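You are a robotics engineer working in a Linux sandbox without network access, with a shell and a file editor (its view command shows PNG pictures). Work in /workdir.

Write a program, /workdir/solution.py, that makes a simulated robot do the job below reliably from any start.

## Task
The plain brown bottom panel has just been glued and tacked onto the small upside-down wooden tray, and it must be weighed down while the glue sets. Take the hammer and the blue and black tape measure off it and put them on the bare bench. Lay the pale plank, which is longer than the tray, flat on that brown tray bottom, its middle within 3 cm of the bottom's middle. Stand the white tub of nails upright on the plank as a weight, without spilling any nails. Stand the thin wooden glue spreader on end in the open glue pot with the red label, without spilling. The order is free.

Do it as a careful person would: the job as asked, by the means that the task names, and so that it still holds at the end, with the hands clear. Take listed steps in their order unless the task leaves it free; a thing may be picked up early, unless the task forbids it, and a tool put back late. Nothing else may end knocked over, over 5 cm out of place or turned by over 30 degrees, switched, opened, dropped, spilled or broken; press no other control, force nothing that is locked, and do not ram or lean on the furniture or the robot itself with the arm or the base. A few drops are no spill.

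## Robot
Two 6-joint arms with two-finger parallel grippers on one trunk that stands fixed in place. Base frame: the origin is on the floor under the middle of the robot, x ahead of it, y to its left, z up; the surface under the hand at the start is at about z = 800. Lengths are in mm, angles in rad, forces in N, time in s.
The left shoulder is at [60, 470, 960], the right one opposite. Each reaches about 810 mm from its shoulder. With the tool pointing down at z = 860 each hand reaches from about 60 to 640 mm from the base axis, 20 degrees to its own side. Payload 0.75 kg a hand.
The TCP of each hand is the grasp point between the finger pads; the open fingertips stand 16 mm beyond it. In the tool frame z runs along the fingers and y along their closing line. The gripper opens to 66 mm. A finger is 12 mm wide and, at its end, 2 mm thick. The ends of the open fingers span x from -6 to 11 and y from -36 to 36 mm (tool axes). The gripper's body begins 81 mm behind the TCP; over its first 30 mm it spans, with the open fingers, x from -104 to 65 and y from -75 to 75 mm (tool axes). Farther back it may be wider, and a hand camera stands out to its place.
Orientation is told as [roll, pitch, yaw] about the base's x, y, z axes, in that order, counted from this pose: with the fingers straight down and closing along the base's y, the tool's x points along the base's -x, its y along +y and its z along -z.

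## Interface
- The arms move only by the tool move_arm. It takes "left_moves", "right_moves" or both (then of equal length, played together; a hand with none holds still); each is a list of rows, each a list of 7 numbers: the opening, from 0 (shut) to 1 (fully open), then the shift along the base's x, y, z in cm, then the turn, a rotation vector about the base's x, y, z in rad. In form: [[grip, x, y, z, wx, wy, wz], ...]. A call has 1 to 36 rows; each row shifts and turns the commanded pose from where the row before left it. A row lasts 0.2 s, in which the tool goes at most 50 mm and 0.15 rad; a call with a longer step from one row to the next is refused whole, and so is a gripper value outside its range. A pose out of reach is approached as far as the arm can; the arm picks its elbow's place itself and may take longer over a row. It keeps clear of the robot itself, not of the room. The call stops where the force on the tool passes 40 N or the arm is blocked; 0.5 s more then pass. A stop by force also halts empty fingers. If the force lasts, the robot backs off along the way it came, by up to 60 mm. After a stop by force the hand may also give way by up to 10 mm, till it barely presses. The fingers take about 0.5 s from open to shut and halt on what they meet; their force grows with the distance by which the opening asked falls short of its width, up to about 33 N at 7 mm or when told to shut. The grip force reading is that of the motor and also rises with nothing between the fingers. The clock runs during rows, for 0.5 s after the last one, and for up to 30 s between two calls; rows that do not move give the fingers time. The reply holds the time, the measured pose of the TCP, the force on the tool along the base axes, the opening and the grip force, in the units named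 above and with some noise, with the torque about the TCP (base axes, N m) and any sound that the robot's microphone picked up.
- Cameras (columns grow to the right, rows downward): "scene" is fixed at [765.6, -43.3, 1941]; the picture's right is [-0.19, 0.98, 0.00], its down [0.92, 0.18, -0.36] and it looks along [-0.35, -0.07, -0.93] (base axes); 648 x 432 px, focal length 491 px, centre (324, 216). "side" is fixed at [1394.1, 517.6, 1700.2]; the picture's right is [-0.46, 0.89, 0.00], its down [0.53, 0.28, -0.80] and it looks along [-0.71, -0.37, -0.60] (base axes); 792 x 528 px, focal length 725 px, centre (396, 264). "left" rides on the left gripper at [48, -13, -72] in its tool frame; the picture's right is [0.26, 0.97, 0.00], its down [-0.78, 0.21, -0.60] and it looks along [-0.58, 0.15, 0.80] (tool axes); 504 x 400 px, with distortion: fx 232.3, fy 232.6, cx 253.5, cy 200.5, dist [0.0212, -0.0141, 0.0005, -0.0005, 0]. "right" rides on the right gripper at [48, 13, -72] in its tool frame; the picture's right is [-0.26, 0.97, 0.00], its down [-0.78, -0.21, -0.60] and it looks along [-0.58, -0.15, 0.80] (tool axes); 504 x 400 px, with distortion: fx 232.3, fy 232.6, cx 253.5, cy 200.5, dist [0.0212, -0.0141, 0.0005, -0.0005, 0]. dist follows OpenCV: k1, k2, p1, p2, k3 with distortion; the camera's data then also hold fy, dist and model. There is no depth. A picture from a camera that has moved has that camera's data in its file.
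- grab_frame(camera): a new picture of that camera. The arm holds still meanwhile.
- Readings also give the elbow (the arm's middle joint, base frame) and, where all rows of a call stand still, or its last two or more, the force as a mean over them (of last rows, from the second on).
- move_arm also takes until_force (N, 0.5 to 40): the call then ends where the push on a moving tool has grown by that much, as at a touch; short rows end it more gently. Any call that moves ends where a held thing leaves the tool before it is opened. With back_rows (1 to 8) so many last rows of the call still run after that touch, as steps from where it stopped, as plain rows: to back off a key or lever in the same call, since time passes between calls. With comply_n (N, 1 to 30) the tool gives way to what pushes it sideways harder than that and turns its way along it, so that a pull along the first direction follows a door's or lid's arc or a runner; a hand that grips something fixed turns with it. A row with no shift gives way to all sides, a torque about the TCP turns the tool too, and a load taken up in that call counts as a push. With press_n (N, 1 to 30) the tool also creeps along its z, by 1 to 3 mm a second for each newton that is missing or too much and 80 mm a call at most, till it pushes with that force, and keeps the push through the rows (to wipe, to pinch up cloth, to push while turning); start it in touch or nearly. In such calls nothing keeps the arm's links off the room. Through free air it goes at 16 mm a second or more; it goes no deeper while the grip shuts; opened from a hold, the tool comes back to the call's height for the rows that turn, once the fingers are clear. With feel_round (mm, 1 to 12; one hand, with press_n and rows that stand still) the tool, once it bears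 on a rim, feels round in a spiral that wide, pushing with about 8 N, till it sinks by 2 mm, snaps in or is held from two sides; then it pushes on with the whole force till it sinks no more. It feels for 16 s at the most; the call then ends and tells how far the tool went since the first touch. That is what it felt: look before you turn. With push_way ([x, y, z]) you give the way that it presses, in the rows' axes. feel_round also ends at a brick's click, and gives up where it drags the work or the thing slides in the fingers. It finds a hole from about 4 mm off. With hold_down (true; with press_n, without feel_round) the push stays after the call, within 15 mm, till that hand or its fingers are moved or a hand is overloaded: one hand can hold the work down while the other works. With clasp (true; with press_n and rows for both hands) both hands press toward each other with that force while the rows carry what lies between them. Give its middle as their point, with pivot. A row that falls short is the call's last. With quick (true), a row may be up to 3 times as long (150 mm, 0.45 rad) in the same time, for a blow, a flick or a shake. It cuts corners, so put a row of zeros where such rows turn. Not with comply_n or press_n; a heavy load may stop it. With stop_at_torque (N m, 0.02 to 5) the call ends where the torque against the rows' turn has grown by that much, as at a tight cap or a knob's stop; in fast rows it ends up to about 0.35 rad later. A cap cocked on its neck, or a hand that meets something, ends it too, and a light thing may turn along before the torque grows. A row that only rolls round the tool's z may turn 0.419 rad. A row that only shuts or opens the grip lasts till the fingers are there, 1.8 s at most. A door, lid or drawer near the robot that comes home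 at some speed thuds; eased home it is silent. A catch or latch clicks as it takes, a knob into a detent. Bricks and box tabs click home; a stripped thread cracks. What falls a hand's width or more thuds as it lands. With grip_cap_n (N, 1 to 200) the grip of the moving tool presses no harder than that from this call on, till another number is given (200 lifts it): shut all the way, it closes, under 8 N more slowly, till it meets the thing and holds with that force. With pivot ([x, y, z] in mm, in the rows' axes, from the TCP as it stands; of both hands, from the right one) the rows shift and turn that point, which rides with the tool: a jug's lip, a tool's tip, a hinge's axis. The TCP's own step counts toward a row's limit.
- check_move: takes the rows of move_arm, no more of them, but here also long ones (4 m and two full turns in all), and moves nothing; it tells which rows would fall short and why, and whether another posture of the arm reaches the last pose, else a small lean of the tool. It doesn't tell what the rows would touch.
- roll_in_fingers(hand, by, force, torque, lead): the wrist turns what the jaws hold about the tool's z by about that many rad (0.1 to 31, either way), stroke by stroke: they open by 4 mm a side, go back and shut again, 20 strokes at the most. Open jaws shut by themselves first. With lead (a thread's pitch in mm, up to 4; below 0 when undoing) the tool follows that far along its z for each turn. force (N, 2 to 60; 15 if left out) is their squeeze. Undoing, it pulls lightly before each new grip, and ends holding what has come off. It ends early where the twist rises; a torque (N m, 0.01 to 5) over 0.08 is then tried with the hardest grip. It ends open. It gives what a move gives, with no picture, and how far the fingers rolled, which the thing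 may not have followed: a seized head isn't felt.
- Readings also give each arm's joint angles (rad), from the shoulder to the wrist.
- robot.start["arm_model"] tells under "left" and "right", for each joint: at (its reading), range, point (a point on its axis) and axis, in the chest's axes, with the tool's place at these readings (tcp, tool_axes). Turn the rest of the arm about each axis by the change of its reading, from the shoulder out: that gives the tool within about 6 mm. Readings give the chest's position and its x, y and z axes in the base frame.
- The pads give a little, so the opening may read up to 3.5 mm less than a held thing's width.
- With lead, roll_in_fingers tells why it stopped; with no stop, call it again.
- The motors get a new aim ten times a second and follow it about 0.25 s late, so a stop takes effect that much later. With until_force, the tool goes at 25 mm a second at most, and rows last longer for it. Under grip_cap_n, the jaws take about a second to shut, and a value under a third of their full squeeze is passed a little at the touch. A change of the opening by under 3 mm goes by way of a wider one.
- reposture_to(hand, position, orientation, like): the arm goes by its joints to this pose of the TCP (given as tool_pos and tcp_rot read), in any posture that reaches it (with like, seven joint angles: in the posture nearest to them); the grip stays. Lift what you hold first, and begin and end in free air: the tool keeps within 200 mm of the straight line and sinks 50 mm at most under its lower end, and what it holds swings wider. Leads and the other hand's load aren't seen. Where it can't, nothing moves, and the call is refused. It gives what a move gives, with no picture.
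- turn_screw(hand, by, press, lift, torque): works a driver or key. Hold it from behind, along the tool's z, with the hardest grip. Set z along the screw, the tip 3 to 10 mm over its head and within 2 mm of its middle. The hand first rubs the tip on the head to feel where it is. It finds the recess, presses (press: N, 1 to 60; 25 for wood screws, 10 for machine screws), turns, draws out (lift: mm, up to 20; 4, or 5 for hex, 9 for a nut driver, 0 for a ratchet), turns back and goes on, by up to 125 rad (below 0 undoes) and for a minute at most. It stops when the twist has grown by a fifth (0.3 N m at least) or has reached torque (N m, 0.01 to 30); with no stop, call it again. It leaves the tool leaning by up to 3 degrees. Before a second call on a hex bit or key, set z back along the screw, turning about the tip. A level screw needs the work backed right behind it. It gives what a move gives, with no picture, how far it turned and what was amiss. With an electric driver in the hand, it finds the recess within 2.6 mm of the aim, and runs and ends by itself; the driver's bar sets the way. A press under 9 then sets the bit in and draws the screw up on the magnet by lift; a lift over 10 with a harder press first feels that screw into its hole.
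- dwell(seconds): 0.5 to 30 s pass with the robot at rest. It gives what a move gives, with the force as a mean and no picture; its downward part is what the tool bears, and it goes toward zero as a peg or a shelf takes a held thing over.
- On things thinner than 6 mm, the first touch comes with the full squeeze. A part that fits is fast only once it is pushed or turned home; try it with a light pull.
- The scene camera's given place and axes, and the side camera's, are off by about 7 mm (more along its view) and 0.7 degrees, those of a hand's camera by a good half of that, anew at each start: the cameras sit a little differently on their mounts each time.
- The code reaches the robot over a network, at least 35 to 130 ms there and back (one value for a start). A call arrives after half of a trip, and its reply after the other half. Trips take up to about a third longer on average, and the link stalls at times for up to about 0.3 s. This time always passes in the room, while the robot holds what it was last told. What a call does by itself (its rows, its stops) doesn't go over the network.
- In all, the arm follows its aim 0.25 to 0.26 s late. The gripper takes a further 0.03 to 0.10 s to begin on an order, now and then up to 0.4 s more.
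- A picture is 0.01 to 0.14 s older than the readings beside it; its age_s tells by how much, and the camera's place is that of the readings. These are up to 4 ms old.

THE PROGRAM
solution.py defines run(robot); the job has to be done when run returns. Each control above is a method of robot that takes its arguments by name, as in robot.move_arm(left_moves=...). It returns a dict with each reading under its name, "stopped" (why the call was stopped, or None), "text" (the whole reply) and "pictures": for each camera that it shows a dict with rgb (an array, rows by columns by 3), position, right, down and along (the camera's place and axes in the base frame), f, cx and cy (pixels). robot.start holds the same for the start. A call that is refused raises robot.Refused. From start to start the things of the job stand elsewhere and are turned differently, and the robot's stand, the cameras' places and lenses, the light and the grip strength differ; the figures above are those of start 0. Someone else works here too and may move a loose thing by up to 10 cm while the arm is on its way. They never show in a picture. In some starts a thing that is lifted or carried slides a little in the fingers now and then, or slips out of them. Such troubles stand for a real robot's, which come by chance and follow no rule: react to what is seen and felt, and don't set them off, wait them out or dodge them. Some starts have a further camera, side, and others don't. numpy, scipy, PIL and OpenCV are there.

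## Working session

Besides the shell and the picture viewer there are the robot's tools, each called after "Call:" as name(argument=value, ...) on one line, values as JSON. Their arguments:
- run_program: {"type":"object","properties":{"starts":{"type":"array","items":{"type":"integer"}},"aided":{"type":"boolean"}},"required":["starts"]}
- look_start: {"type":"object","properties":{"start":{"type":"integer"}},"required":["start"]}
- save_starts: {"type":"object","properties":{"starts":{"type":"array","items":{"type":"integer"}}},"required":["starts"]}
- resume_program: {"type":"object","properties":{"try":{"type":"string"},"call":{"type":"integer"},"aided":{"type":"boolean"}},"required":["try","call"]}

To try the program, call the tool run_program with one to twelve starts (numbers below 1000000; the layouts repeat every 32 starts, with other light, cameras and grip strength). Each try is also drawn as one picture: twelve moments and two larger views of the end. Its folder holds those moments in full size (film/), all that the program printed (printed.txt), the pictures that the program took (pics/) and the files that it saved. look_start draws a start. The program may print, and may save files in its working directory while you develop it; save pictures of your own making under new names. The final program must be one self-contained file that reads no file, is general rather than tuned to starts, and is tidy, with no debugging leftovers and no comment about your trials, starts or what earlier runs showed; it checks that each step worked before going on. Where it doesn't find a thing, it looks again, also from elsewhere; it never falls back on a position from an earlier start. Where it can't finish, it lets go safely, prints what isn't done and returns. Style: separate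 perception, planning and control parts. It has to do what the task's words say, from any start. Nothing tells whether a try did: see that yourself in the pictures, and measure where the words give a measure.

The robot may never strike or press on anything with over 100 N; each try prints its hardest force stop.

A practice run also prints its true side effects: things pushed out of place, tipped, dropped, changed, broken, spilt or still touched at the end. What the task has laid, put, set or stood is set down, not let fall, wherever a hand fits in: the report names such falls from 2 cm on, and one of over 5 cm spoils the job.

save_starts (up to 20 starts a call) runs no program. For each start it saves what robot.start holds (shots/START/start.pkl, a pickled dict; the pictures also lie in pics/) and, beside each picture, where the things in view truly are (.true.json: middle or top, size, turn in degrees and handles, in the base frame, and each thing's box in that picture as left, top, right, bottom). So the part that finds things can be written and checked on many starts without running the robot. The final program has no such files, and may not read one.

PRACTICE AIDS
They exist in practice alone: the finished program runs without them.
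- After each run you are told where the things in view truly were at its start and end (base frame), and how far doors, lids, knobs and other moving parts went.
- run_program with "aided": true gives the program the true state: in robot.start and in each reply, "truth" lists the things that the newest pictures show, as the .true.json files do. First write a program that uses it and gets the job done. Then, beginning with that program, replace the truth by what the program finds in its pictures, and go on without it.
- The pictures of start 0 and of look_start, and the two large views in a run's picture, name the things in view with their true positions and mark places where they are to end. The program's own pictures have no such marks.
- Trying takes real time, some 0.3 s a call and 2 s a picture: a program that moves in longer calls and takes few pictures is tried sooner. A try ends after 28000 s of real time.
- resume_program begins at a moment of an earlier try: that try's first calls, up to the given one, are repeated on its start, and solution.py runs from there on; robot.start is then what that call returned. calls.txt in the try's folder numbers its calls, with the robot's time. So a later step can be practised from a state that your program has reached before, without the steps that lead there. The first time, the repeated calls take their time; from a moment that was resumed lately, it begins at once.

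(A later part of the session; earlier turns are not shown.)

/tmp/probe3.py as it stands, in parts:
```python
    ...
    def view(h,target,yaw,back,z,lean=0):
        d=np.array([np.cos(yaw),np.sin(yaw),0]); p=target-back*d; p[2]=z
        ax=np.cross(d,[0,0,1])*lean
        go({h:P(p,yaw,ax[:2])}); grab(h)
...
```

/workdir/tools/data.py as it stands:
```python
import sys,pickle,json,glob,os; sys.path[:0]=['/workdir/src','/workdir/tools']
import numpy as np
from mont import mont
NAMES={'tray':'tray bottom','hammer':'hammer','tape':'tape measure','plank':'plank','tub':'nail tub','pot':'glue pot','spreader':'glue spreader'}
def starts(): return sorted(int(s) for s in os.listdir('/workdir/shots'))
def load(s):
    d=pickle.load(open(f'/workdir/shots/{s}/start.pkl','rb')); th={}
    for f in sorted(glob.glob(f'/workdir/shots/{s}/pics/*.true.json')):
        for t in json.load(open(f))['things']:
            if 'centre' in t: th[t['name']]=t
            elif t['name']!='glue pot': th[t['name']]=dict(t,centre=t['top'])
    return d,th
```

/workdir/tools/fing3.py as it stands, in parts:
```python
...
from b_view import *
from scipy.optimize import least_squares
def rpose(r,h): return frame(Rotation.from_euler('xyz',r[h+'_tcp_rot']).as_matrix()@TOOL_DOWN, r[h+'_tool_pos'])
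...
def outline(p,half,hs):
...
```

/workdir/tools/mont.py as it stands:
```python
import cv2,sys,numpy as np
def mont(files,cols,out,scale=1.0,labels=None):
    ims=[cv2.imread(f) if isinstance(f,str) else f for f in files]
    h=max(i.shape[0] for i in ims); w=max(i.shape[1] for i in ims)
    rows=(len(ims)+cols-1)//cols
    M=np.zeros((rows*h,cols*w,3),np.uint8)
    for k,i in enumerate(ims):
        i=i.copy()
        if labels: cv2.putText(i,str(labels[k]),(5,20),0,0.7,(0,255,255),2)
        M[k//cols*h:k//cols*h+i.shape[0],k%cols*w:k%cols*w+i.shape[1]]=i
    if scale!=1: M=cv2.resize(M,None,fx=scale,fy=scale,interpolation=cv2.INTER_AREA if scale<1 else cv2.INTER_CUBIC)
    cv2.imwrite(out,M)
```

View /workdir/view/a.png

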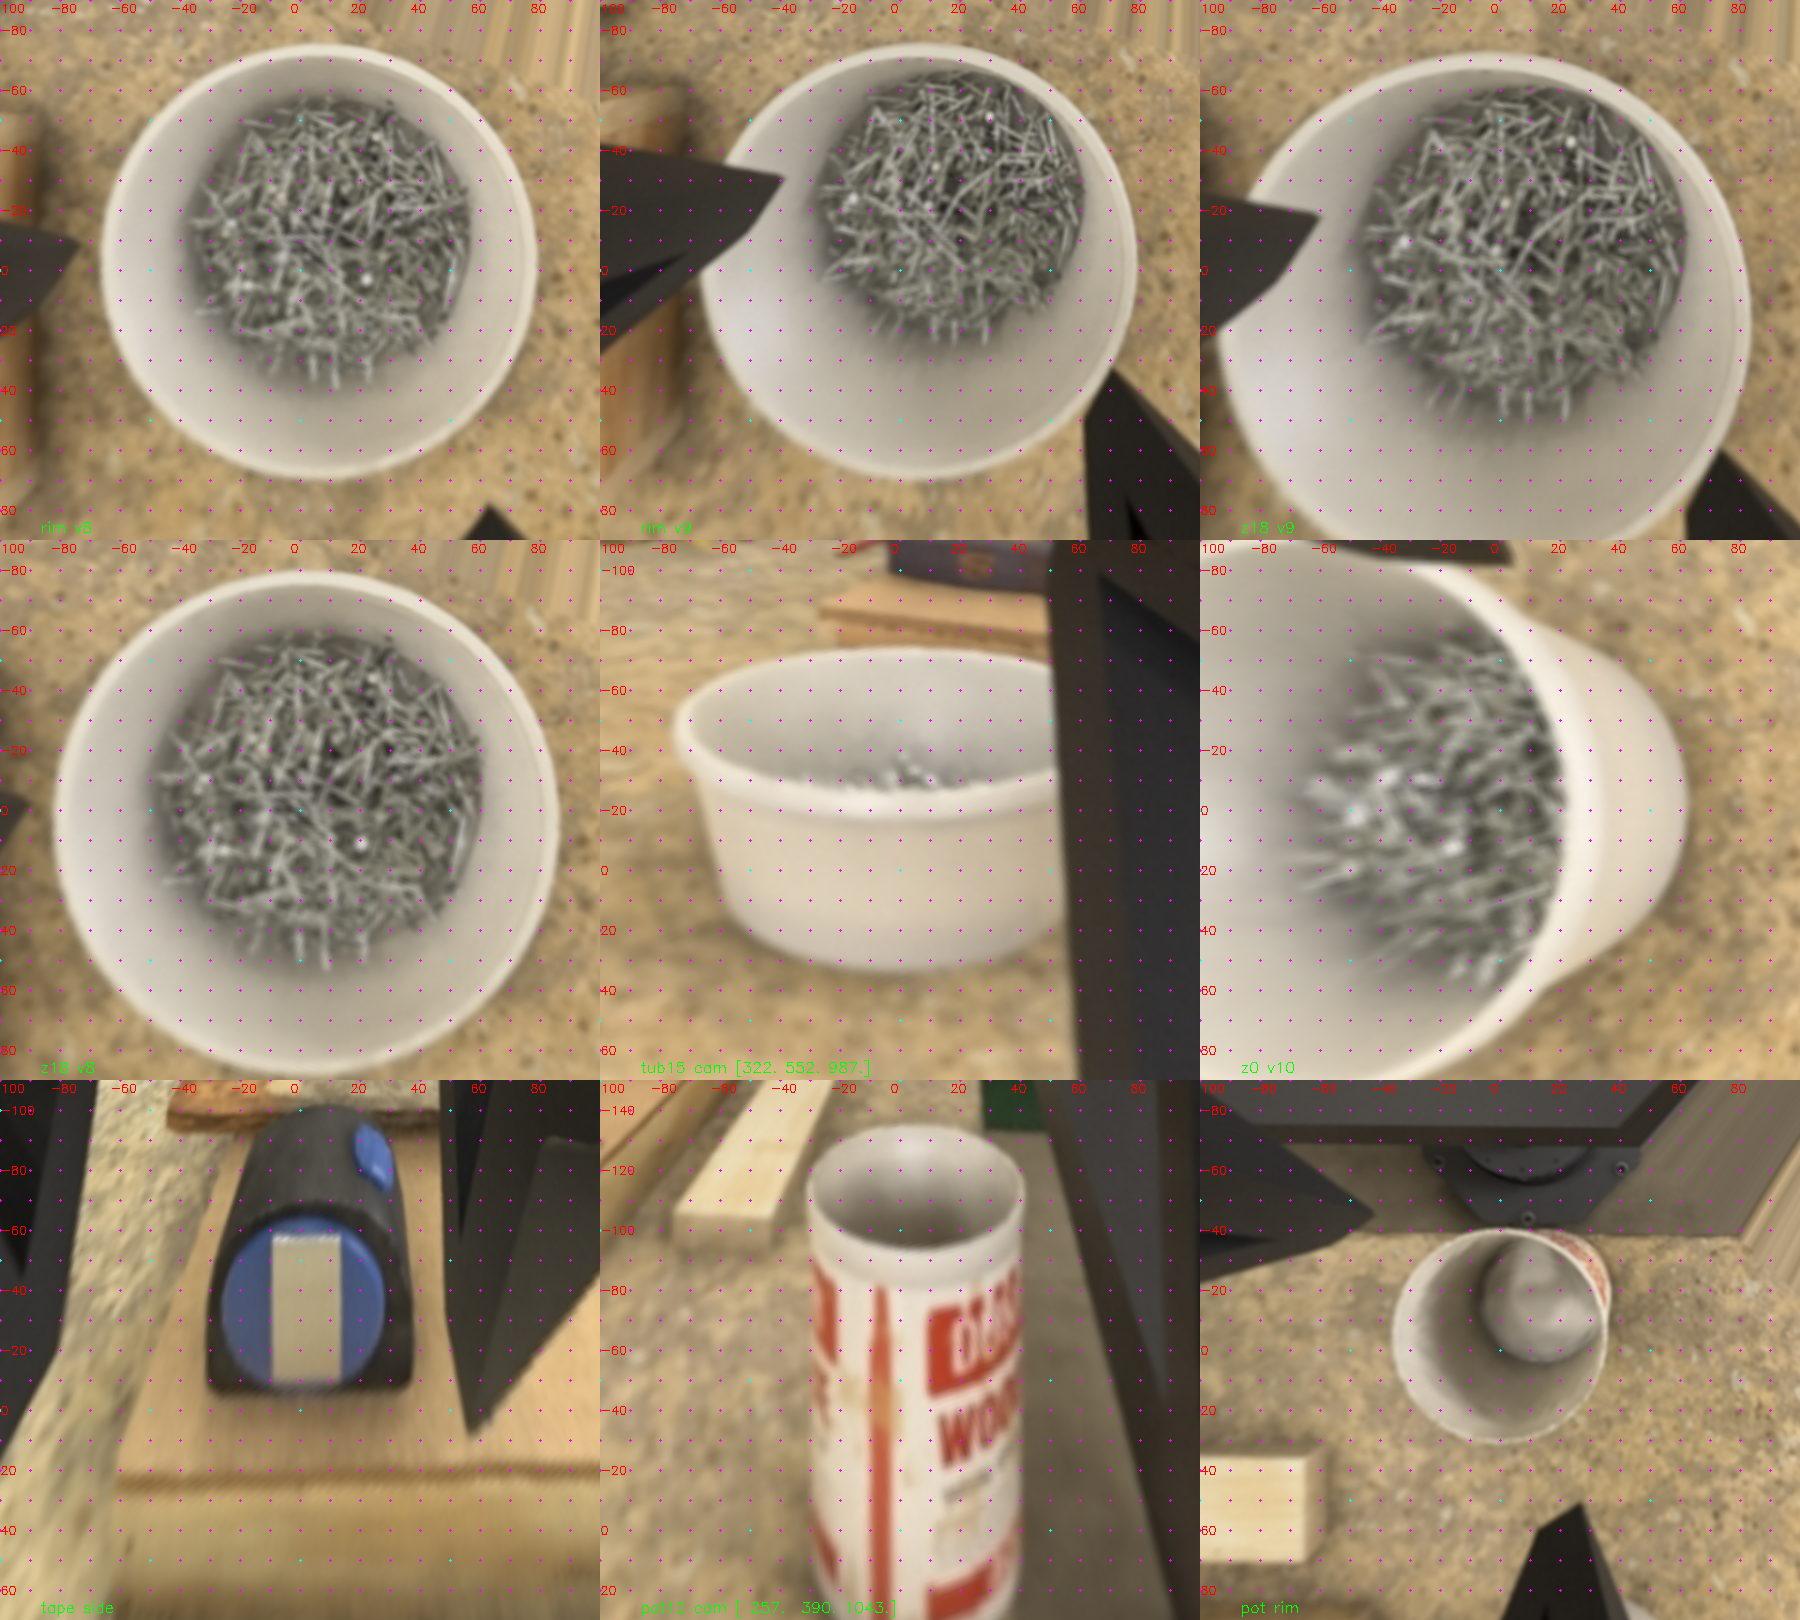

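```bash
cd /workdir; cat > src/a_geom.py <<'E'
"""Weigh down a freshly glued tray bottom, and stand the glue spreader in its pot.

The hammer and the tape measure go from the tray to the bare bench, the plank onto the tray,
the nail tub onto the plank and the spreader into the glue pot.

Perception   finds each thing by its colours and fits its outline. All places are given in the
             frame of the scene camera's picture of the bench; the hand cameras are tied into
             that frame by the bench's own texture, which also shows where a hand truly is.
Planning     chooses the arm, the grasp, the place and clear paths from shape models.
Control      moves the soft arms in closed loop, and checks every grasp and every setting down.
Job          looks at the bench, does the next open step, and looks again.

Lengths are in mm and angles in rad; a pose is a 4 x 4 matrix.
"""
from itertools import product

import cv2
import numpy as np
from scipy.optimize import least_squares
from scipy.spatial import ConvexHull
from scipy.spatial.transform import Rotation

# ======================================================================================
# Geometry
# ======================================================================================

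X, Y, Z = np.eye(3)
TOOL_DOWN = np.diag([-1.0, 1.0, -1.0])
BENCH = 800.0


def turn(vector):
    """Rotation matrices of one or many rotation vectors."""
    vector = np.asarray(vector, float)
    return Rotation.from_rotvec(vector.reshape(-1, 3)).as_matrix().reshape(*vector.shape, 3)


def about(axis, angle):
    return turn(np.multiply.outer(angle, axis))


def frame(rotation=np.eye(3), origin=(0.0, 0.0, 0.0)):
    """One or many poses from rotations and origins."""
    rotation, origin = np.asarray(rotation), np.asarray(origin)
    pose = np.zeros((*np.broadcast_shapes(rotation.shape[:-2], origin.shape[:-1]), 4, 4))
    pose[..., :3, :3], pose[..., :3, 3], pose[..., 3, 3] = rotation, origin, 1
    return pose


def shift(vector):
    return frame(origin=vector)


def inverse(pose):
    rotation = np.swapaxes(pose[..., :3, :3], -1, -2)
    return frame(rotation, -(rotation @ pose[..., :3, 3:])[..., 0])


def apply(pose, points):
    """A list of points, carried by one pose or by each of many."""
    return np.asarray(points, float) @ np.swapaxes(pose[..., :3, :3], -1, -2) + pose[..., None, :3, 3]


def difference(start, end):
    """The shift and the turn, in base axes, that lead from one pose to another."""
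    rotation = end[..., :3, :3] @ np.swapaxes(start[..., :3, :3], -1, -2)
    vector = Rotation.from_matrix(rotation.reshape(-1, 3, 3)).as_rotvec().reshape(rotation.shape[:-1])
    return np.concatenate([end[..., :3, 3] - start[..., :3, 3], vector], -1)


def moved(pose, step):
    """A pose shifted, and turned about its own origin, in base axes."""
    step = np.asarray(step, float)
    return frame(turn(step[..., 3:]) @ pose[..., :3, :3], pose[..., :3, 3] + step[..., :3])


def blend(start, end, count):
    """Poses along the straight way from start to end, both included."""
    return moved(start, np.outer(np.linspace(0, 1, count), difference(start, end)))


def heading(pose):
    return np.arctan2(pose[..., 1, 0], pose[..., 0, 0])


def wrapped(angle, period=2 * np.pi):
    return (angle + period / 2) % period - period / 2


def length(vectors):
    return np.linalg.norm(vectors, axis=-1)


def ramp(values, zero, one):
    return np.clip((values - zero) / (one - zero), 0, 1)


def box(x, y, z):
    return np.array(list(product(x, y, z)), float)


def circle(radius, height, count=36):
    angles = np.linspace(0, 2 * np.pi, count, endpoint=False)
    return np.c_[radius * np.cos(angles), radius * np.sin(angles), np.full(count, float(height))]


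def rectangle(half_x, half_y, height):
    return np.array([(half_x * i, half_y * j, height) for i, j in ((1, 1), (-1, 1), (-1, -1), (1, -1))], float)


def patch(x, y, height, step=4.0):
    """Points that cover a level rectangle."""
    x, y = (np.linspace(low, high, int(round((high - low) / step)) + 1) for low, high in (x, y))
    return box(x, y, [height])


def band(half_x, half_y, height, width):
    """Points that cover a level strip round a rectangle."""
    points = patch((-half_x - width, half_x + width), (-half_y - width, half_y + width), height)
    return points[(np.abs(points[:, 0]) >= half_x) | (np.abs(points[:, 1]) >= half_y)]


def ring(inner, outer, height):
    points = patch((-outer, outer), (-outer, outer), height, 3.0)
    radius = length(points[:, :2])
    return points[(radius >= inner) & (radius <= outer)]


class Solid:
    """A convex body."""

    def __init__(self, corners, planes=None):
        self.corners = np.asarray(corners, float)
        self.planes = np.unique(ConvexHull(corners).equations.round(4), axis=0) if planes is None else planes
        self.low, self.high = self.corners.min(0), self.corners.max(0)

    def at(self, pose):
        return Solid(apply(pose, self.corners), self.planes @ inverse(pose))

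    def distance(self, points):
        """About how far points lie outside the body; below zero inside it."""
        points = np.asarray(points, float)
        result = length(np.maximum(np.maximum(self.low - points, points - self.high), 0))
        near = result < 40
        faces = (points[near] @ self.planes[:, :3].T + self.planes[:, 3]).max(-1)
        result[near] = np.where(result[near] > 0, np.maximum(faces, result[near]), faces)
        return result

    def hides(self, points, eye, margin):
        """Whether the body, grown by the margin, stands between each point and the eye."""
        depth = points @ self.planes[:, :3].T + self.planes[:, 3] - margin
        slope = (eye - points) @ self.planes[:, :3].T
        crossing = -depth / np.where(np.abs(slope) < 1e-9, 1e-9, slope)
        enters = np.where(slope < 0, crossing, 0).max(1)
        leaves = np.where(slope >= 0, crossing, 1).min(1)
        return np.maximum(enters, 0) < np.minimum(leaves, 1)

    def skin(self, step):
        """Points spread along the body's edges and over its faces."""
        points = []
        for triangle in self.corners[ConvexHull(self.corners).simplices]:
            count = int(length(triangle - np.roll(triangle, 1, 0)).max() / step * 2) + 1
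            weights = [(i, j, count - i - j) for i in range(count + 1) for j in range(count + 1 - i)]
            points.append(np.array(weights) @ triangle / count)
        points = np.concatenate([self.corners, *points])
        return points[np.unique(np.round(points / step), axis=0, return_index=True)[1]]
E
cat > src/b_shapes.py <<'E'
from a_geom import *


# ======================================================================================
# Models of the things and of the gripper
# ======================================================================================

class Shape:
    """A kind of thing as it rests. Its origin lies in its foot, x runs along it and z up.

    bodies    convex parts
    rims      closed lines that show as edges from above
    marks     (look, points, weight): how parts of it and of its surroundings look
    period    the turn about z after which it looks the same; 0 if it is round
    """

    def __init__(self, name, bodies, marks, period, rims=()):
        self.name, self.marks, self.period, self.rims = name, marks, period, rims
        self.bodies = [Solid(corners) for corners in bodies]
        self.corners = np.concatenate(bodies)
        self.skin = np.concatenate([body.skin(16) for body in self.bodies])
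        self.middle = (self.corners.min(0) + self.corners.max(0)) / 2
        self.height = self.corners[:, 2].max()
        self.radius = length(self.corners[:, :2]).max()


class Thing:
    """A shape in a pose."""

    def __init__(self, shape, pose):
        self.shape, self.pose = shape, pose
        self.name = shape.name
        self.place = pose[:3, 3]
        self.bodies = [body.at(pose) for body in shape.bodies]
        self.top = max(body.high[2] for body in self.bodies)

    def covers(self, points, margin=0.0):
        """Whether points lie over or under the thing's bounding rectangle."""
        local = apply(inverse(self.pose), points)[..., :2]
        corners = self.shape.corners[:, :2]
        return ((local > corners.min(0) - margin) & (local < corners.max(0) + margin)).all(-1)


def extruded(outline, axis, low, high):
    return np.concatenate([np.insert(np.array(outline, float), axis, end, axis=1) for end in (low, high)])


def hammer_shape(side):
    head = [(-10.5, -40), (10.5, -40), (10.5, 22), (1.5, 56), (-1.5, 56), (-10.5, 22)]
    handle = [(-13.5, 7), (-8, 1), (8, 1), (13.5, 7), (13.5, 16), (8, 22), (-8, 22), (-13.5, 16)]
    mirror = np.array([1, side, 1])
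    return Shape('hammer', [extruded(head, 2, 1, 22) * mirror, extruded(handle, 0, 11, 208)], [
        ('steel', patch((-6, 6), (-34, 34), 22) * mirror, 0.7),
        ('steel', patch((20, 200), (-9, 9), 22), -0.6),
        ('steel', patch((-32, -22), (-34, 34), 12), -0.6),
        ('brown', patch((160, 202), (-8, 8), 22), 0.3)], 2 * np.pi)


TAPE_OUTLINE = [(-34, 0), (34, 0)] + [(34 * np.cos(a), 33 + 34 * np.sin(a)) for a in np.linspace(0, np.pi, 11)]
TUB_RIM, TUB_WALL, TUB_SLOPE = 72.0, 67.5, 0.22

TRAY = Shape('tray', [box((-118.5, 118.5), (-75.5, 75.5), (0, 52))], [
    ('brown', patch((-112, 112), (-69, 69), 52), 1.2),
    ('brown', band(136, 93, 26, 12), -1.8)], np.pi, [rectangle(118.5, 75.5, 52)])
PLANK = Shape('plank', [box((-171.5, 171.5), (-27, 27), (0, 20))], [
    ('pale', patch((-166, 166), (-21, 21), 20), 1.0),
    ('pale', band(177, 33, 20, 8), -1.0)], np.pi, [rectangle(171.5, 27, 20)])
HAMMERS = [hammer_shape(1), hammer_shape(-1)]
TAPE = Shape('tape measure', [extruded(TAPE_OUTLINE, 1, -17, 17)], [
    ('black', patch((-28, 28), (-12, 12), 45), 0.9),
    ('blue', patch((-28, 28), (-18, 18), 45), 0.5),
    ('black', band(44, 34, 33, 8), -1.0)], np.pi)
TAPE_ON_SIDE = Shape('tape measure', [extruded(np.array(TAPE_OUTLINE) - (0, 33), 2, 0, 34)], [
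    ('black', ring(0, 32, 34), 0.7),
    ('blue', ring(14, 26, 34), 0.4),
    ('black', ring(52, 60, 17), -1.0)], 2 * np.pi)
TUB = Shape('nail tub', [np.r_[circle(55, 0), circle(TUB_RIM, 51), circle(TUB_RIM, 54)]], [
    ('grey', ring(0, 68, 54), 0.7),
    ('rough', ring(0, 32, 22), 0.3),
    ('grey', ring(82, 92, 54), -0.8)], 0, [circle(TUB_RIM, 53)])
POT = Shape('glue pot', [np.r_[circle(34.5, 0), circle(35.5, 116)]], [
    ('grey', ring(0, 31, 116), 1.0),
    ('white', ring(0, 22, 116), -0.8),
    ('rough', ring(0, 18, 116), -0.5),
    ('black', ring(0, 31, 116), -1.5),
    ('grey', ring(41, 50, 116), -0.6)], 0, [circle(35, 116)])
SPREADER = Shape('glue spreader', [extruded(
    [(-103.5, -7), (58, -8.5), (80, -9), (103.5, -3), (103.5, 3), (80, 9), (58, 8.5), (-103.5, 7)], 2, 1, 8)], [
    ('ridge', patch((-96, 96), (-3, 3), 7, 3), 1.0),
    ('ridge', patch((-96, 96), (11, 17), 4, 3), -0.5),
    ('ridge', patch((-96, 96), (-17, -11), 4, 3), -0.5),
    ('whiter', patch((66, 96), (-3, 3), 8, 3), 0.4),
    ('whiter', patch((-96, -66), (-3, 3), 8, 3), -0.2),
    ('odd', band(116, 24, 0, 8), -0.6)], 2 * np.pi)
SHAPES = {'tray': [TRAY], 'tape measure': [TAPE, TAPE_ON_SIDE], 'hammer': HAMMERS, 'nail tub': [TUB],
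          'plank': [PLANK], 'glue pot': [POT], 'glue spreader': [SPREADER]}

FULL_OPENING = 66.0
FINGERTIP = 16.0
FINGER = Solid(np.r_[box((-1.5, 8.3), (0, 2.1), [FINGERTIP]), box((-20, 19), (5, 25), [-36])])
FINGER_ROOT = Solid(np.r_[box((-20, 19), (5, 25), [-36]), box((-24, 31), (3, 25), (-44, -58)),
                          box((-22, 22), (3, 24), [-81])])
PALM = [Solid(box((-28, 35), (-75, 75), (-105, -81))), Solid(box((-30, 30), (-30, 30), (-200, -105))),
        Solid(box((35, 65), (-28, 28), (-100, -66))), Solid(box((-106, -30), (-24, 24), (-140, -90)))]


def finger_bodies(opening):
    """The two fingers in the tool's frame."""
    sides = [frame(np.diag([1.0, side, 1.0]), side * opening / 2 * Y) for side in (1, -1)]
    return [body.at(side) for side in sides for body in (FINGER, FINGER_ROOT)]
E
rm src/b_view.py; cat > src/c_view.py <<'E'
from b_shapes import *


# ======================================================================================
# Perception
# ======================================================================================

def sample(image, pixels):
    """Interpolated values of an image at an array of pixels."""
    flat = np.asarray(pixels, np.float32).reshape(-1, 2)
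    grid = np.zeros((len(flat) // 1024 + 1, 1024, 2), np.float32)
    grid.reshape(-1, 2)[:len(flat)] = flat
    values = cv2.remap(image, grid, None, cv2.INTER_LINEAR, borderMode=cv2.BORDER_REPLICATE)
    return values.reshape(-1, *image.shape[2:])[:len(flat)].reshape(*pixels.shape[:-1], *image.shape[2:])


def smooth(image, sigma, weights=None):
    if weights is None:
        return cv2.GaussianBlur(image, (0, 0), sigma)
    weights = weights.astype(np.float32).reshape(*weights.shape, *[1] * (image.ndim - 2))
    return smooth(image * weights, sigma) / (smooth(weights, sigma).reshape(weights.shape) + 1e-4)


def level_grid(low, high, step, height=BENCH):
    x, y = np.meshgrid(np.arange(low[0], high[0], step), np.arange(low[1], high[1], step), indexing='ij')
    return np.stack([x, y, np.full(x.shape, height)], -1).astype(float)


class View:
    """A picture with its camera, and what the picture's colours look like beside the bench's."""

    def __init__(self, picture):
        self.rgb = np.array(picture['rgb'])[..., :3]
        self.size = np.array(self.rgb.shape[1::-1])
        axes = np.array([picture['right'], picture['down'], picture['along']], float).T
        self.pose = frame(Rotation.from_matrix(axes).as_matrix(), picture['position'])
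        self.focal = np.array([picture['f'], picture.get('fy', picture['f'])], float)
        self.centre = np.array([picture['cx'], picture['cy']], float) - 0.5
        self.distortion = np.array(picture.get('dist', np.zeros(5)), float)
        self.blockers = []
        red, green, blue = np.moveaxis(np.log(self.rgb.astype(np.float32) + 10), -1, 0)
        self.tones = np.stack([(red + green + blue) / 3, red - green, (red + green) / 2 - blue], -1)
        self._looks, self._gradients = None, {}

    @property
    def eye(self):
        return self.pose[:3, 3]

    def project(self, points, pose=None):
        """The pixels of points; those beside or behind the camera fall far outside."""
        pose = self.pose if pose is None else pose
        local = (points - pose[:3, 3]) @ pose[:3, :3]
        depth = np.maximum(local[..., 2], 1e-3)
        x, y = np.clip(local[..., 0] / depth, -30, 30), np.clip(local[..., 1] / depth, -30, 30)
        if self.distortion.any():
            k1, k2, p1, p2, k3 = self.distortion
            square = np.minimum(x * x + y * y, 2.5)
            gain = 1 + square * (k1 + square * (k2 + square * k3))
            x, y = (x * gain + 2 * p1 * x * y + p2 * (square + 2 * x * x),
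                    y * gain + 2 * p2 * x * y + p1 * (square + 2 * y * y))
        return np.stack([x, y], -1) * self.focal + self.centre

    def frames(self, pixels, margin=2):
        return ((pixels >= margin) & (pixels <= self.size - 1 - margin)).all(-1)

    def sees(self, points, bodies=()):
        """Whether points are in the picture and hidden neither by the robot nor by these bodies."""
        seen = self.frames(self.project(points))
        for body, margin in self.blockers + [(body, 1.5) for body in bodies]:
            seen[seen] = ~body.hides(points[seen], self.eye, margin)
        return seen

    def uncovered(self, bodies, margin):
        """The mask of the pixels that show neither the robot nor these bodies."""
        mask = np.ones(self.size[::-1], np.uint8)
        for body, extra in self.blockers + [(body, 0) for body in bodies]:
            corners = (body.corners[:, None] + (margin + extra) * np.r_[np.eye(3), -np.eye(3)]).reshape(-1, 3)
            corners = corners[(corners - self.eye) @ self.pose[:3, 2] > 3]
            if len(corners) > 2:
                cv2.fillConvexPoly(mask, cv2.convexHull(self.project(corners).astype(np.int32)), 0)
        return mask.astype(np.float32)

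    def bench_pixels(self):
        """Pixels that most likely show the bench."""
        pixels = self.project(level_grid((320, -900), (1100, 900), 6).reshape(-1, 3))
        pixels = pixels[self.frames(pixels)]
        pixels = pixels[sample(self.tones, pixels)[:, 0] > np.log(85)]
        return pixels if len(pixels) > 200 else level_grid((0, 0), self.size, 8)[..., :2].reshape(-1, 2)

    @property
    def looks(self):
        """For each look that the shapes name, an image of how much each pixel has it."""
        if self._looks is None:
            bench = self.bench_pixels()
            tones = smooth(self.tones, 0.6) - np.median(sample(self.tones, bench), 0).astype(np.float32)
            plain = (np.abs(smooth(tones, 1.5)) < (0.3, 0.04, 0.11)).all(-1)
            small = cv2.resize(np.dstack([tones * plain[..., None], plain]).astype(np.float32), None,
                               fx=0.125, fy=0.125, interpolation=cv2.INTER_AREA)
            small = cv2.resize(smooth(small, 5), tuple(self.size))
            light, red, yellow = np.moveaxis(tones - small[..., :3] / (small[..., 3:] + 0.02), -1, 0)
            grain = smooth(np.abs(self.tones[..., 0] - smooth(self.tones[..., 0], 1.2)), 1.2)
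            grain /= np.median(sample(grain, bench))
            oddness = np.abs(smooth(np.dstack([light / 0.3, red / 0.045, yellow / 0.13]), 1.2)).max(-1)
            self._looks = {
                'brown': ramp(red, 0.015, 0.045) * ramp(yellow, -0.08, -0.02),
                'pale': ramp(light, 0.06, 0.18) * ramp(grain, 2.5, 1.2),
                'white': ramp(light, 0.08, 0.2),
                'grey': ramp(yellow, -0.04, -0.13) * ramp(light, -1.1, -0.8),
                'steel': ramp(yellow, -0.14, -0.26) * ramp(light, -0.15, -0.3) * ramp(red, -0.16, -0.1),
                'black': np.maximum(ramp(light, -0.35, -0.6), ramp(yellow, -0.35, -0.5)),
                'blue': ramp(yellow, -0.42, -0.6),
                'rough': ramp(grain, 1.3, 2.4),
                'ridge': ramp(light, -0.2, 0.2),
                'whiter': ramp(yellow, 0.0, -0.14) * ramp(light, -0.1, 0.05),
                'odd': ramp(oddness, 0.6, 1.0),
                'flat': ramp(smooth(grain, 2.5), 0.55, 0.35)}
        return self._looks

    def gradients(self, sigma):
        """The gradients of the three tones, in units of what the bench's speckle gives."""
        if sigma not in self._gradients:
            tones = smooth(self.tones, sigma)
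            both = np.stack([cv2.Sobel(tones, cv2.CV_32F, 1, 0), cv2.Sobel(tones, cv2.CV_32F, 0, 1)])
            bench = self.bench_pixels()
            speckle = np.median(np.abs(np.r_[sample(both[0], bench), sample(both[1], bench)]), 0)
            self._gradients[sigma] = (both / (speckle * (1.0, 1.5, 1.2) + 1e-4)).astype(np.float32)
        return self._gradients[sigma]


class Outline:
    """The edges of a thing that one view should show, in short runs of points."""

    RUN = 5

    def __init__(self, view, thing, bodies):
        self.view = view
        shape = thing.shape
        loops = [(rim, []) for rim in shape.rims]
        for body, placed in zip(shape.bodies, thing.bodies):
            pixels = view.project(placed.corners).astype(np.float32)
            rays = placed.corners - view.eye
            if (rays @ view.pose[:3, 2] < 5).any():
                across = np.linalg.svd(rays.mean(0)[None])[2]
                pixels = (rays @ across[1:].T / np.maximum(np.abs(rays @ across[0]), 1)[:, None]).astype(np.float32)
            others = [other for other in thing.bodies if other is not placed]
            loops.append((body.corners[cv2.convexHull(pixels, returnPoints=False)[:, 0]], others))
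        runs = [self._runs(loop, thing.pose, list(bodies) + others) for loop, others in loops]
        self.points, self.normals = (np.concatenate(part) for part in zip(*runs))

    def _runs(self, loop, pose, bodies):
        loop = np.r_[loop, loop[:1]]
        along = np.r_[0, np.cumsum(length(np.diff(loop, axis=0)))]
        stations = np.arange(0, along[-1], 0.5)
        points = np.stack([np.interp(stations, along, loop[:, axis]) for axis in range(3)], -1)
        pixels = self.view.project(apply(pose, points))
        steps = np.roll(pixels, -1, 0) - pixels
        chosen = np.unique(np.cumsum(np.minimum(length(steps), 3)) // 2.5, return_index=True)[1]
        chosen = chosen[:len(chosen) // self.RUN * self.RUN]
        normals = steps[chosen, ::-1] * (1, -1) / (length(steps[chosen])[:, None] + 1e-9)
        seen = self.view.sees(apply(pose, points[chosen]), bodies).reshape(-1, self.RUN).all(1)
        return points[chosen].reshape(-1, self.RUN, 3)[seen], normals.reshape(-1, self.RUN, 2)[seen]

    def __len__(self):
        return len(self.points)

    def support(self, poses, sigma):
        """For each pose, how clearly the picture shows these edges there, from 0 to 1."""
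        pixels = self.view.project(apply(poses, self.points.reshape(-1, 3)))
        normals = self.normals.reshape(-1, 2, 1).astype(np.float32)
        across = sum(sample(image, pixels) * normals[:, axis] for axis, image in enumerate(self.view.gradients(sigma)))
        strength = length(across.reshape(len(poses), -1, self.RUN, 3).mean(2))
        return (strength / (strength + 5)).mean(1)


def fit(views, thing, bodies, spread, pivot=None, stiffness=0.0):
    """Move a thing till its outline lies best on the edges in the views.

    spread gives the range of the search along and about the axes of the pivot. Returns the
    thing and how well the edges support it, or 0 if too little of it can be seen.
    """
    random = np.random.default_rng(0)
    spread = np.array(spread, float)
    pivot = thing.pose if pivot is None else pivot
    relative = inverse(pivot) @ thing.pose
    best, scatter, support = np.zeros(6), np.diag(spread ** 2), 0.0
    for stage, sigma in enumerate((2.0, 2.0, 1.0, 1.0, 1.0, 1.0)):
        if stage % 2 == 0:
            outlines = [outline for outline in (Outline(view, thing, bodies) for view in views) if len(outline) > 2]
            if sum(map(len, outlines)) < 6:
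                return thing, 0.0
            weights = np.sqrt([len(outline) for outline in outlines])
        count = 25 * np.count_nonzero(spread) * (3 if stage == 0 else 1)
        steps = np.r_[best[None], random.multivariate_normal(best, scatter, count)]
        poses = pivot @ frame(turn(steps[:, 3:]), steps[:, :3]) @ relative
        supports = np.average([outline.support(poses, sigma) for outline in outlines], 0, weights)
        order = np.argsort(stiffness * ((steps / (spread + 1e-9)) ** 2).sum(1) - supports)[:10]
        best, support = steps[order[0]], supports[order[0]]
        scatter = (steps[order] - best).T @ (steps[order] - best) / 12 + np.diag((0.03 * spread) ** 2)
        thing = Thing(thing.shape, poses[order[0]])
    return thing, support


def fit_resting(views, thing, bodies, reach=3.0):
    """Fit a thing that lies on a level surface."""
    swing = 1.3 * reach / max(thing.shape.radius, 50) if thing.shape.period else 0
    return fit(views, thing, bodies, (reach, reach, 0, 0, 0, swing), thing.pose @ shift(thing.shape.middle))


def likeness(view, thing, bodies):
    """How well the colours at a thing's place agree with its marks; None if they are hidden."""
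    total = 0.0
    for look, points, weight in thing.shape.marks:
        points = apply(thing.pose, points)
        seen = view.sees(points, bodies)
        if seen.mean() > 0.12:
            total += weight * sample(view.looks[look], view.project(points[seen])).mean()
        elif weight > 0.5:
            return None
    return total


def candidates(view, shape, foot, low, high, count):
    """The poses within a region of the bench at which a shape's marks match the picture best."""
    step = 2.5 if shape is SPREADER else 3.0
    half = int(max(length(points[:, :2]).max() for _, points, _ in shape.marks) / step) + 2
    grid = level_grid(np.array(low) - half * step, np.array(high) + half * step, step, foot)
    size = [cv2.getOptimalDFTSize(n) for n in grid.shape[:2]]
    uncovered = view.uncovered([], 0)
    spectra = []
    for look, points, _ in shape.marks:
        pixels = view.project(grid + points[:, 2].mean() * Z)
        spectra.append(fft.rfft2(sample(view.looks[look] * uncovered, pixels) * view.frames(pixels), size))
    best, best_yaw = np.full(grid.shape[:2], -np.inf), np.zeros(grid.shape[:2])
    for yaw in np.arange(0, shape.period or 1e-3, min(7.5 / shape.radius, 0.15)):
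        total = 0
        for spectrum, (_, points, weight) in zip(spectra, shape.marks):
            kernel = np.zeros(size, np.float32)
            cells = np.round(points @ about(Z, yaw).T / -step).astype(int)
            np.add.at(kernel, (cells[:, 0], cells[:, 1]), weight / len(points))
            total = total + spectrum * fft.rfft2(kernel)
        score = fft.irfft2(total, size)[:grid.shape[0], :grid.shape[1]]
        best_yaw[score > best] = yaw
        best = np.maximum(best, score)
    best, best_yaw, grid = (array[half:-half, half:-half] for array in (best, best_yaw, grid))
    poses = []
    while len(poses) < count and best.max() > 0.15:
        cell = np.unravel_index(best.argmax(), best.shape)
        poses.append(frame(about(Z, best_yaw[cell]), grid[cell]))
        best[length(grid - grid[cell]) < 25] = -np.inf
    return poses
E
sed -i 's/^from scipy.optimize import least_squares/from scipy import fft\nfrom scipy.optimize import least_squares/' src/a_geom.py
cat > tools/det0.py <<'E'
from data import *
from c_view import *
import time
from multiprocessing import Pool
cv2.setNumThreads(1)
SH={'tray':TRAY,'hammer':HAMMERS[0],'tape':TAPE,'plank':PLANK,'tub':TUB,'pot':POT,'spreader':SPREADER}
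def true_thing(n,t):
    sh=SH[n]; foot=852 if n in('hammer','tape') else 800
    yaw=np.radians(t['yaw'])+(np.pi if n in('hammer','spreader') else 0); R=about(Z,yaw)
    p=np.array(t['centre'])-R@sh.middle; p[2]=foot
    return Thing(sh,frame(R,p))
def one(s):
    d,th=load(s); v=View(d['pictures']['scene']); out=[]
    dark=cv2.morphologyEx((v.rgb.max(2)<100).astype(np.uint8),cv2.MORPH_OPEN,np.ones((5,5)))
    n_,lab,st,_=cv2.connectedComponentsWithStats(dark); arm=(st[lab,4]>2500)&(lab>0); arm=cv2.dilate(arm.astype(np.uint8),np.ones((9,9))).astype(np.float32)
    T={n:true_thing(n,th[NAMES[n]]) for n in SH if NAMES[n] in th}
    for n in sys.argv[1:]:
        if n not in T: continue
        tt=T[n]; occ=sample(arm,v.project(apply(tt.pose,tt.shape.skin))).mean()
        t0=time.time()
        C=candidates(v,SH[n],tt.place[2],(220,-700),(800,750),6); t1=time.time(); R=[]
        for p in C:
            t,sup=fit_resting([v],Thing(SH[n],p),[]); lk=likeness(v,t,[])
            e=length(t.place-tt.place); ey=abs(wrapped(heading(t.pose)-heading(tt.pose),SH[n].period)) if SH[n].period else 0
            R.append((e<45 and ey<0.2,sup,lk if lk is not None else -1,t.place-tt.place,np.degrees(ey),t.place))
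        out.append((s,n,occ,R,t1-t0,time.time()-t1))
    return out
if __name__=='__main__':
    res=sum(Pool(2).map(one,starts()),[])
    pickle.dump(res,open('/tmp/det.pkl','wb'))
    for n in sys.argv[1:]:
        rr=[r for r in res if r[1]==n and r[2]<0.03]; good=[];bad=[]
        for s,_,occ,R,a,b in rr:
            g=[r for r in R if r[0]]; w=[r for r in R if not r[0]]
            if not g: print(n,s,'MISSED',[(r[3].round(),round(r[4])) for r in R[:2]]); continue
            g=max(g,key=lambda r:r[1]+r[2]/2); good.append((g[1],g[2],g[4],s))
            if w: w=max(w,key=lambda r:r[1]+r[2]/2); bad.append((w[1],w[2],g[1]+g[2]/2-w[1]-w[2]/2,s,*w[5][:2]))
        good=np.array(good);bad=np.array(bad).reshape(-1,6); pc=lambda a:np.percentile(a,[0,5,50,95,100]).round(2)
        print(n,len(rr),'time',np.mean([r[4:] for r in rr],0).round(2),'\n  good sup',pc(good[:,0]),'like',pc(good[:,1]),'yawerr',pc(good[:,2]))
        if len(bad): print('  bad  sup',pc(bad[:,0]),'like',pc(bad[:,1]),'margin',pc(bad[:,2])); print('  worst',[tuple(float(round(x,2)) for x in b) for b in bad[np.argsort(bad[:,2])[:3]]])
E
cd tools; export OMP_NUM_THREADS=1; time timeout 570 python3 det0.py tray tape plank tub pot
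```

```text
tray 78 time [0.42 0.23] 
  good sup [0.57 0.59 0.63 0.67 0.68] like [0.42 0.6  0.77 0.84 0.85] yawerr [0.02 0.04 0.35 1.63 2.41]
  bad  sup [0.34 0.37 0.42 0.48 0.51] like [0.44 0.5  0.58 0.7  0.75] margin [0.13 0.19 0.28 0.38 0.41]
  worst [(0.39, 0.58, 0.13, 25.0, 519.44, -88.01), (0.47, 0.61, 0.18, 48.0, 547.36, -7.19), (0.46, 0.52, 0.18, 500017.0, 466.9, -18.04)]
tape 83 time [0.14 0.05] 
  good sup [0.   0.77 0.8  0.82 0.84] like [0.68 0.73 0.87 0.94 0.95] yawerr [0.05 0.17 1.72 5.32 9.49]
  bad  sup [0.   0.56 0.65 0.73 0.75] like [0.5  0.56 0.67 0.79 0.87] margin [0.05 0.14 0.26 0.34 0.38]
  worst [(0.0, 0.77, 0.05, 26.0, 397.0, 86.0), (0.0, 0.79, 0.06, 1037.0, 439.0, 98.0), (0.71, 0.73, 0.12, 500023.0, 551.84, 125.29)]
plank 26 time [0.42 0.18] 
  good sup [0.7  0.72 0.76 0.79 0.8 ] like [0.83 0.89 0.95 0.97 0.99] yawerr [0.06 0.08 0.3  0.76 0.89]
  bad  sup [0.58 0.6  0.64 0.7  0.74] like [0.69 0.69 0.75 0.78 0.8 ] margin [0.09 0.15 0.21 0.28 0.3 ]
  worst [(0.74, 0.73, 0.09, 26.0, 422.98, -134.94), (0.64, 0.8, 0.15, 36.0, 272.91, 53.72), (0.67, 0.75, 0.17, 5.0, 346.21, -111.53)]
tub 76 time [0.08 0.1 ] 
  good sup [0.77 0.79 0.82 0.84 0.84] like [0.91 0.96 0.99 1.   1.  ] yawerr [0. 0. 0. 0. 0.]
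  bad  sup [0.36 0.36 0.38 0.4  0.4 ] like [0.52 0.53 0.59 0.64 0.65] margin [0.61 0.61 0.62 0.67 0.67]
  worst [(0.39, 0.6, 0.61, 43.0, 601.3, 160.93), (0.4, 0.59, 0.61, 1.0, 604.42, 168.73), (0.36, 0.65, 0.62, 41.0, 522.33, 138.09)]
pot 2 MISSED [(array([-85., 470.,   0.]), 0), (array([-113.,  499.,    0.]), 0)]
pot 17 MISSED [(array([-37., 396.,   0.]), 0), (array([-24., 332.,   0.]), 0)]
pot 500028 MISSED [(array([-77., 490.,   0.]), 0), (array([-68., 436.,   0.]), 0)]
pot 500033 MISSED [(array([-159.,  281.,    0.]), 0), (array([-151.,  219.,    0.]), 0)]
pot 40 time [0.09 0.06] 
  good sup [0.44 0.59 0.69 0.73 0.74] like [0.09 0.15 0.62 0.91 0.94] yawerr [0. 0. 0. 0. 0.]
  bad  sup [0.2  0.2  0.4  0.7  0.76] like [0.09 0.09 0.31 0.57 0.64] margin [-0.08  0.    0.37  0.69  0.76]
  worst [(0.66, 0.21, -0.08, 1026.0, 642.69, 387.78), (0.42, 0.54, -0.07, 1024.0, 272.43, 303.0), (0.76, 0.21, 0.05, 500016.0, 642.97, 390.53)]
real	1m33.198s
user	2m51.882s
sys	0m2.614s
```

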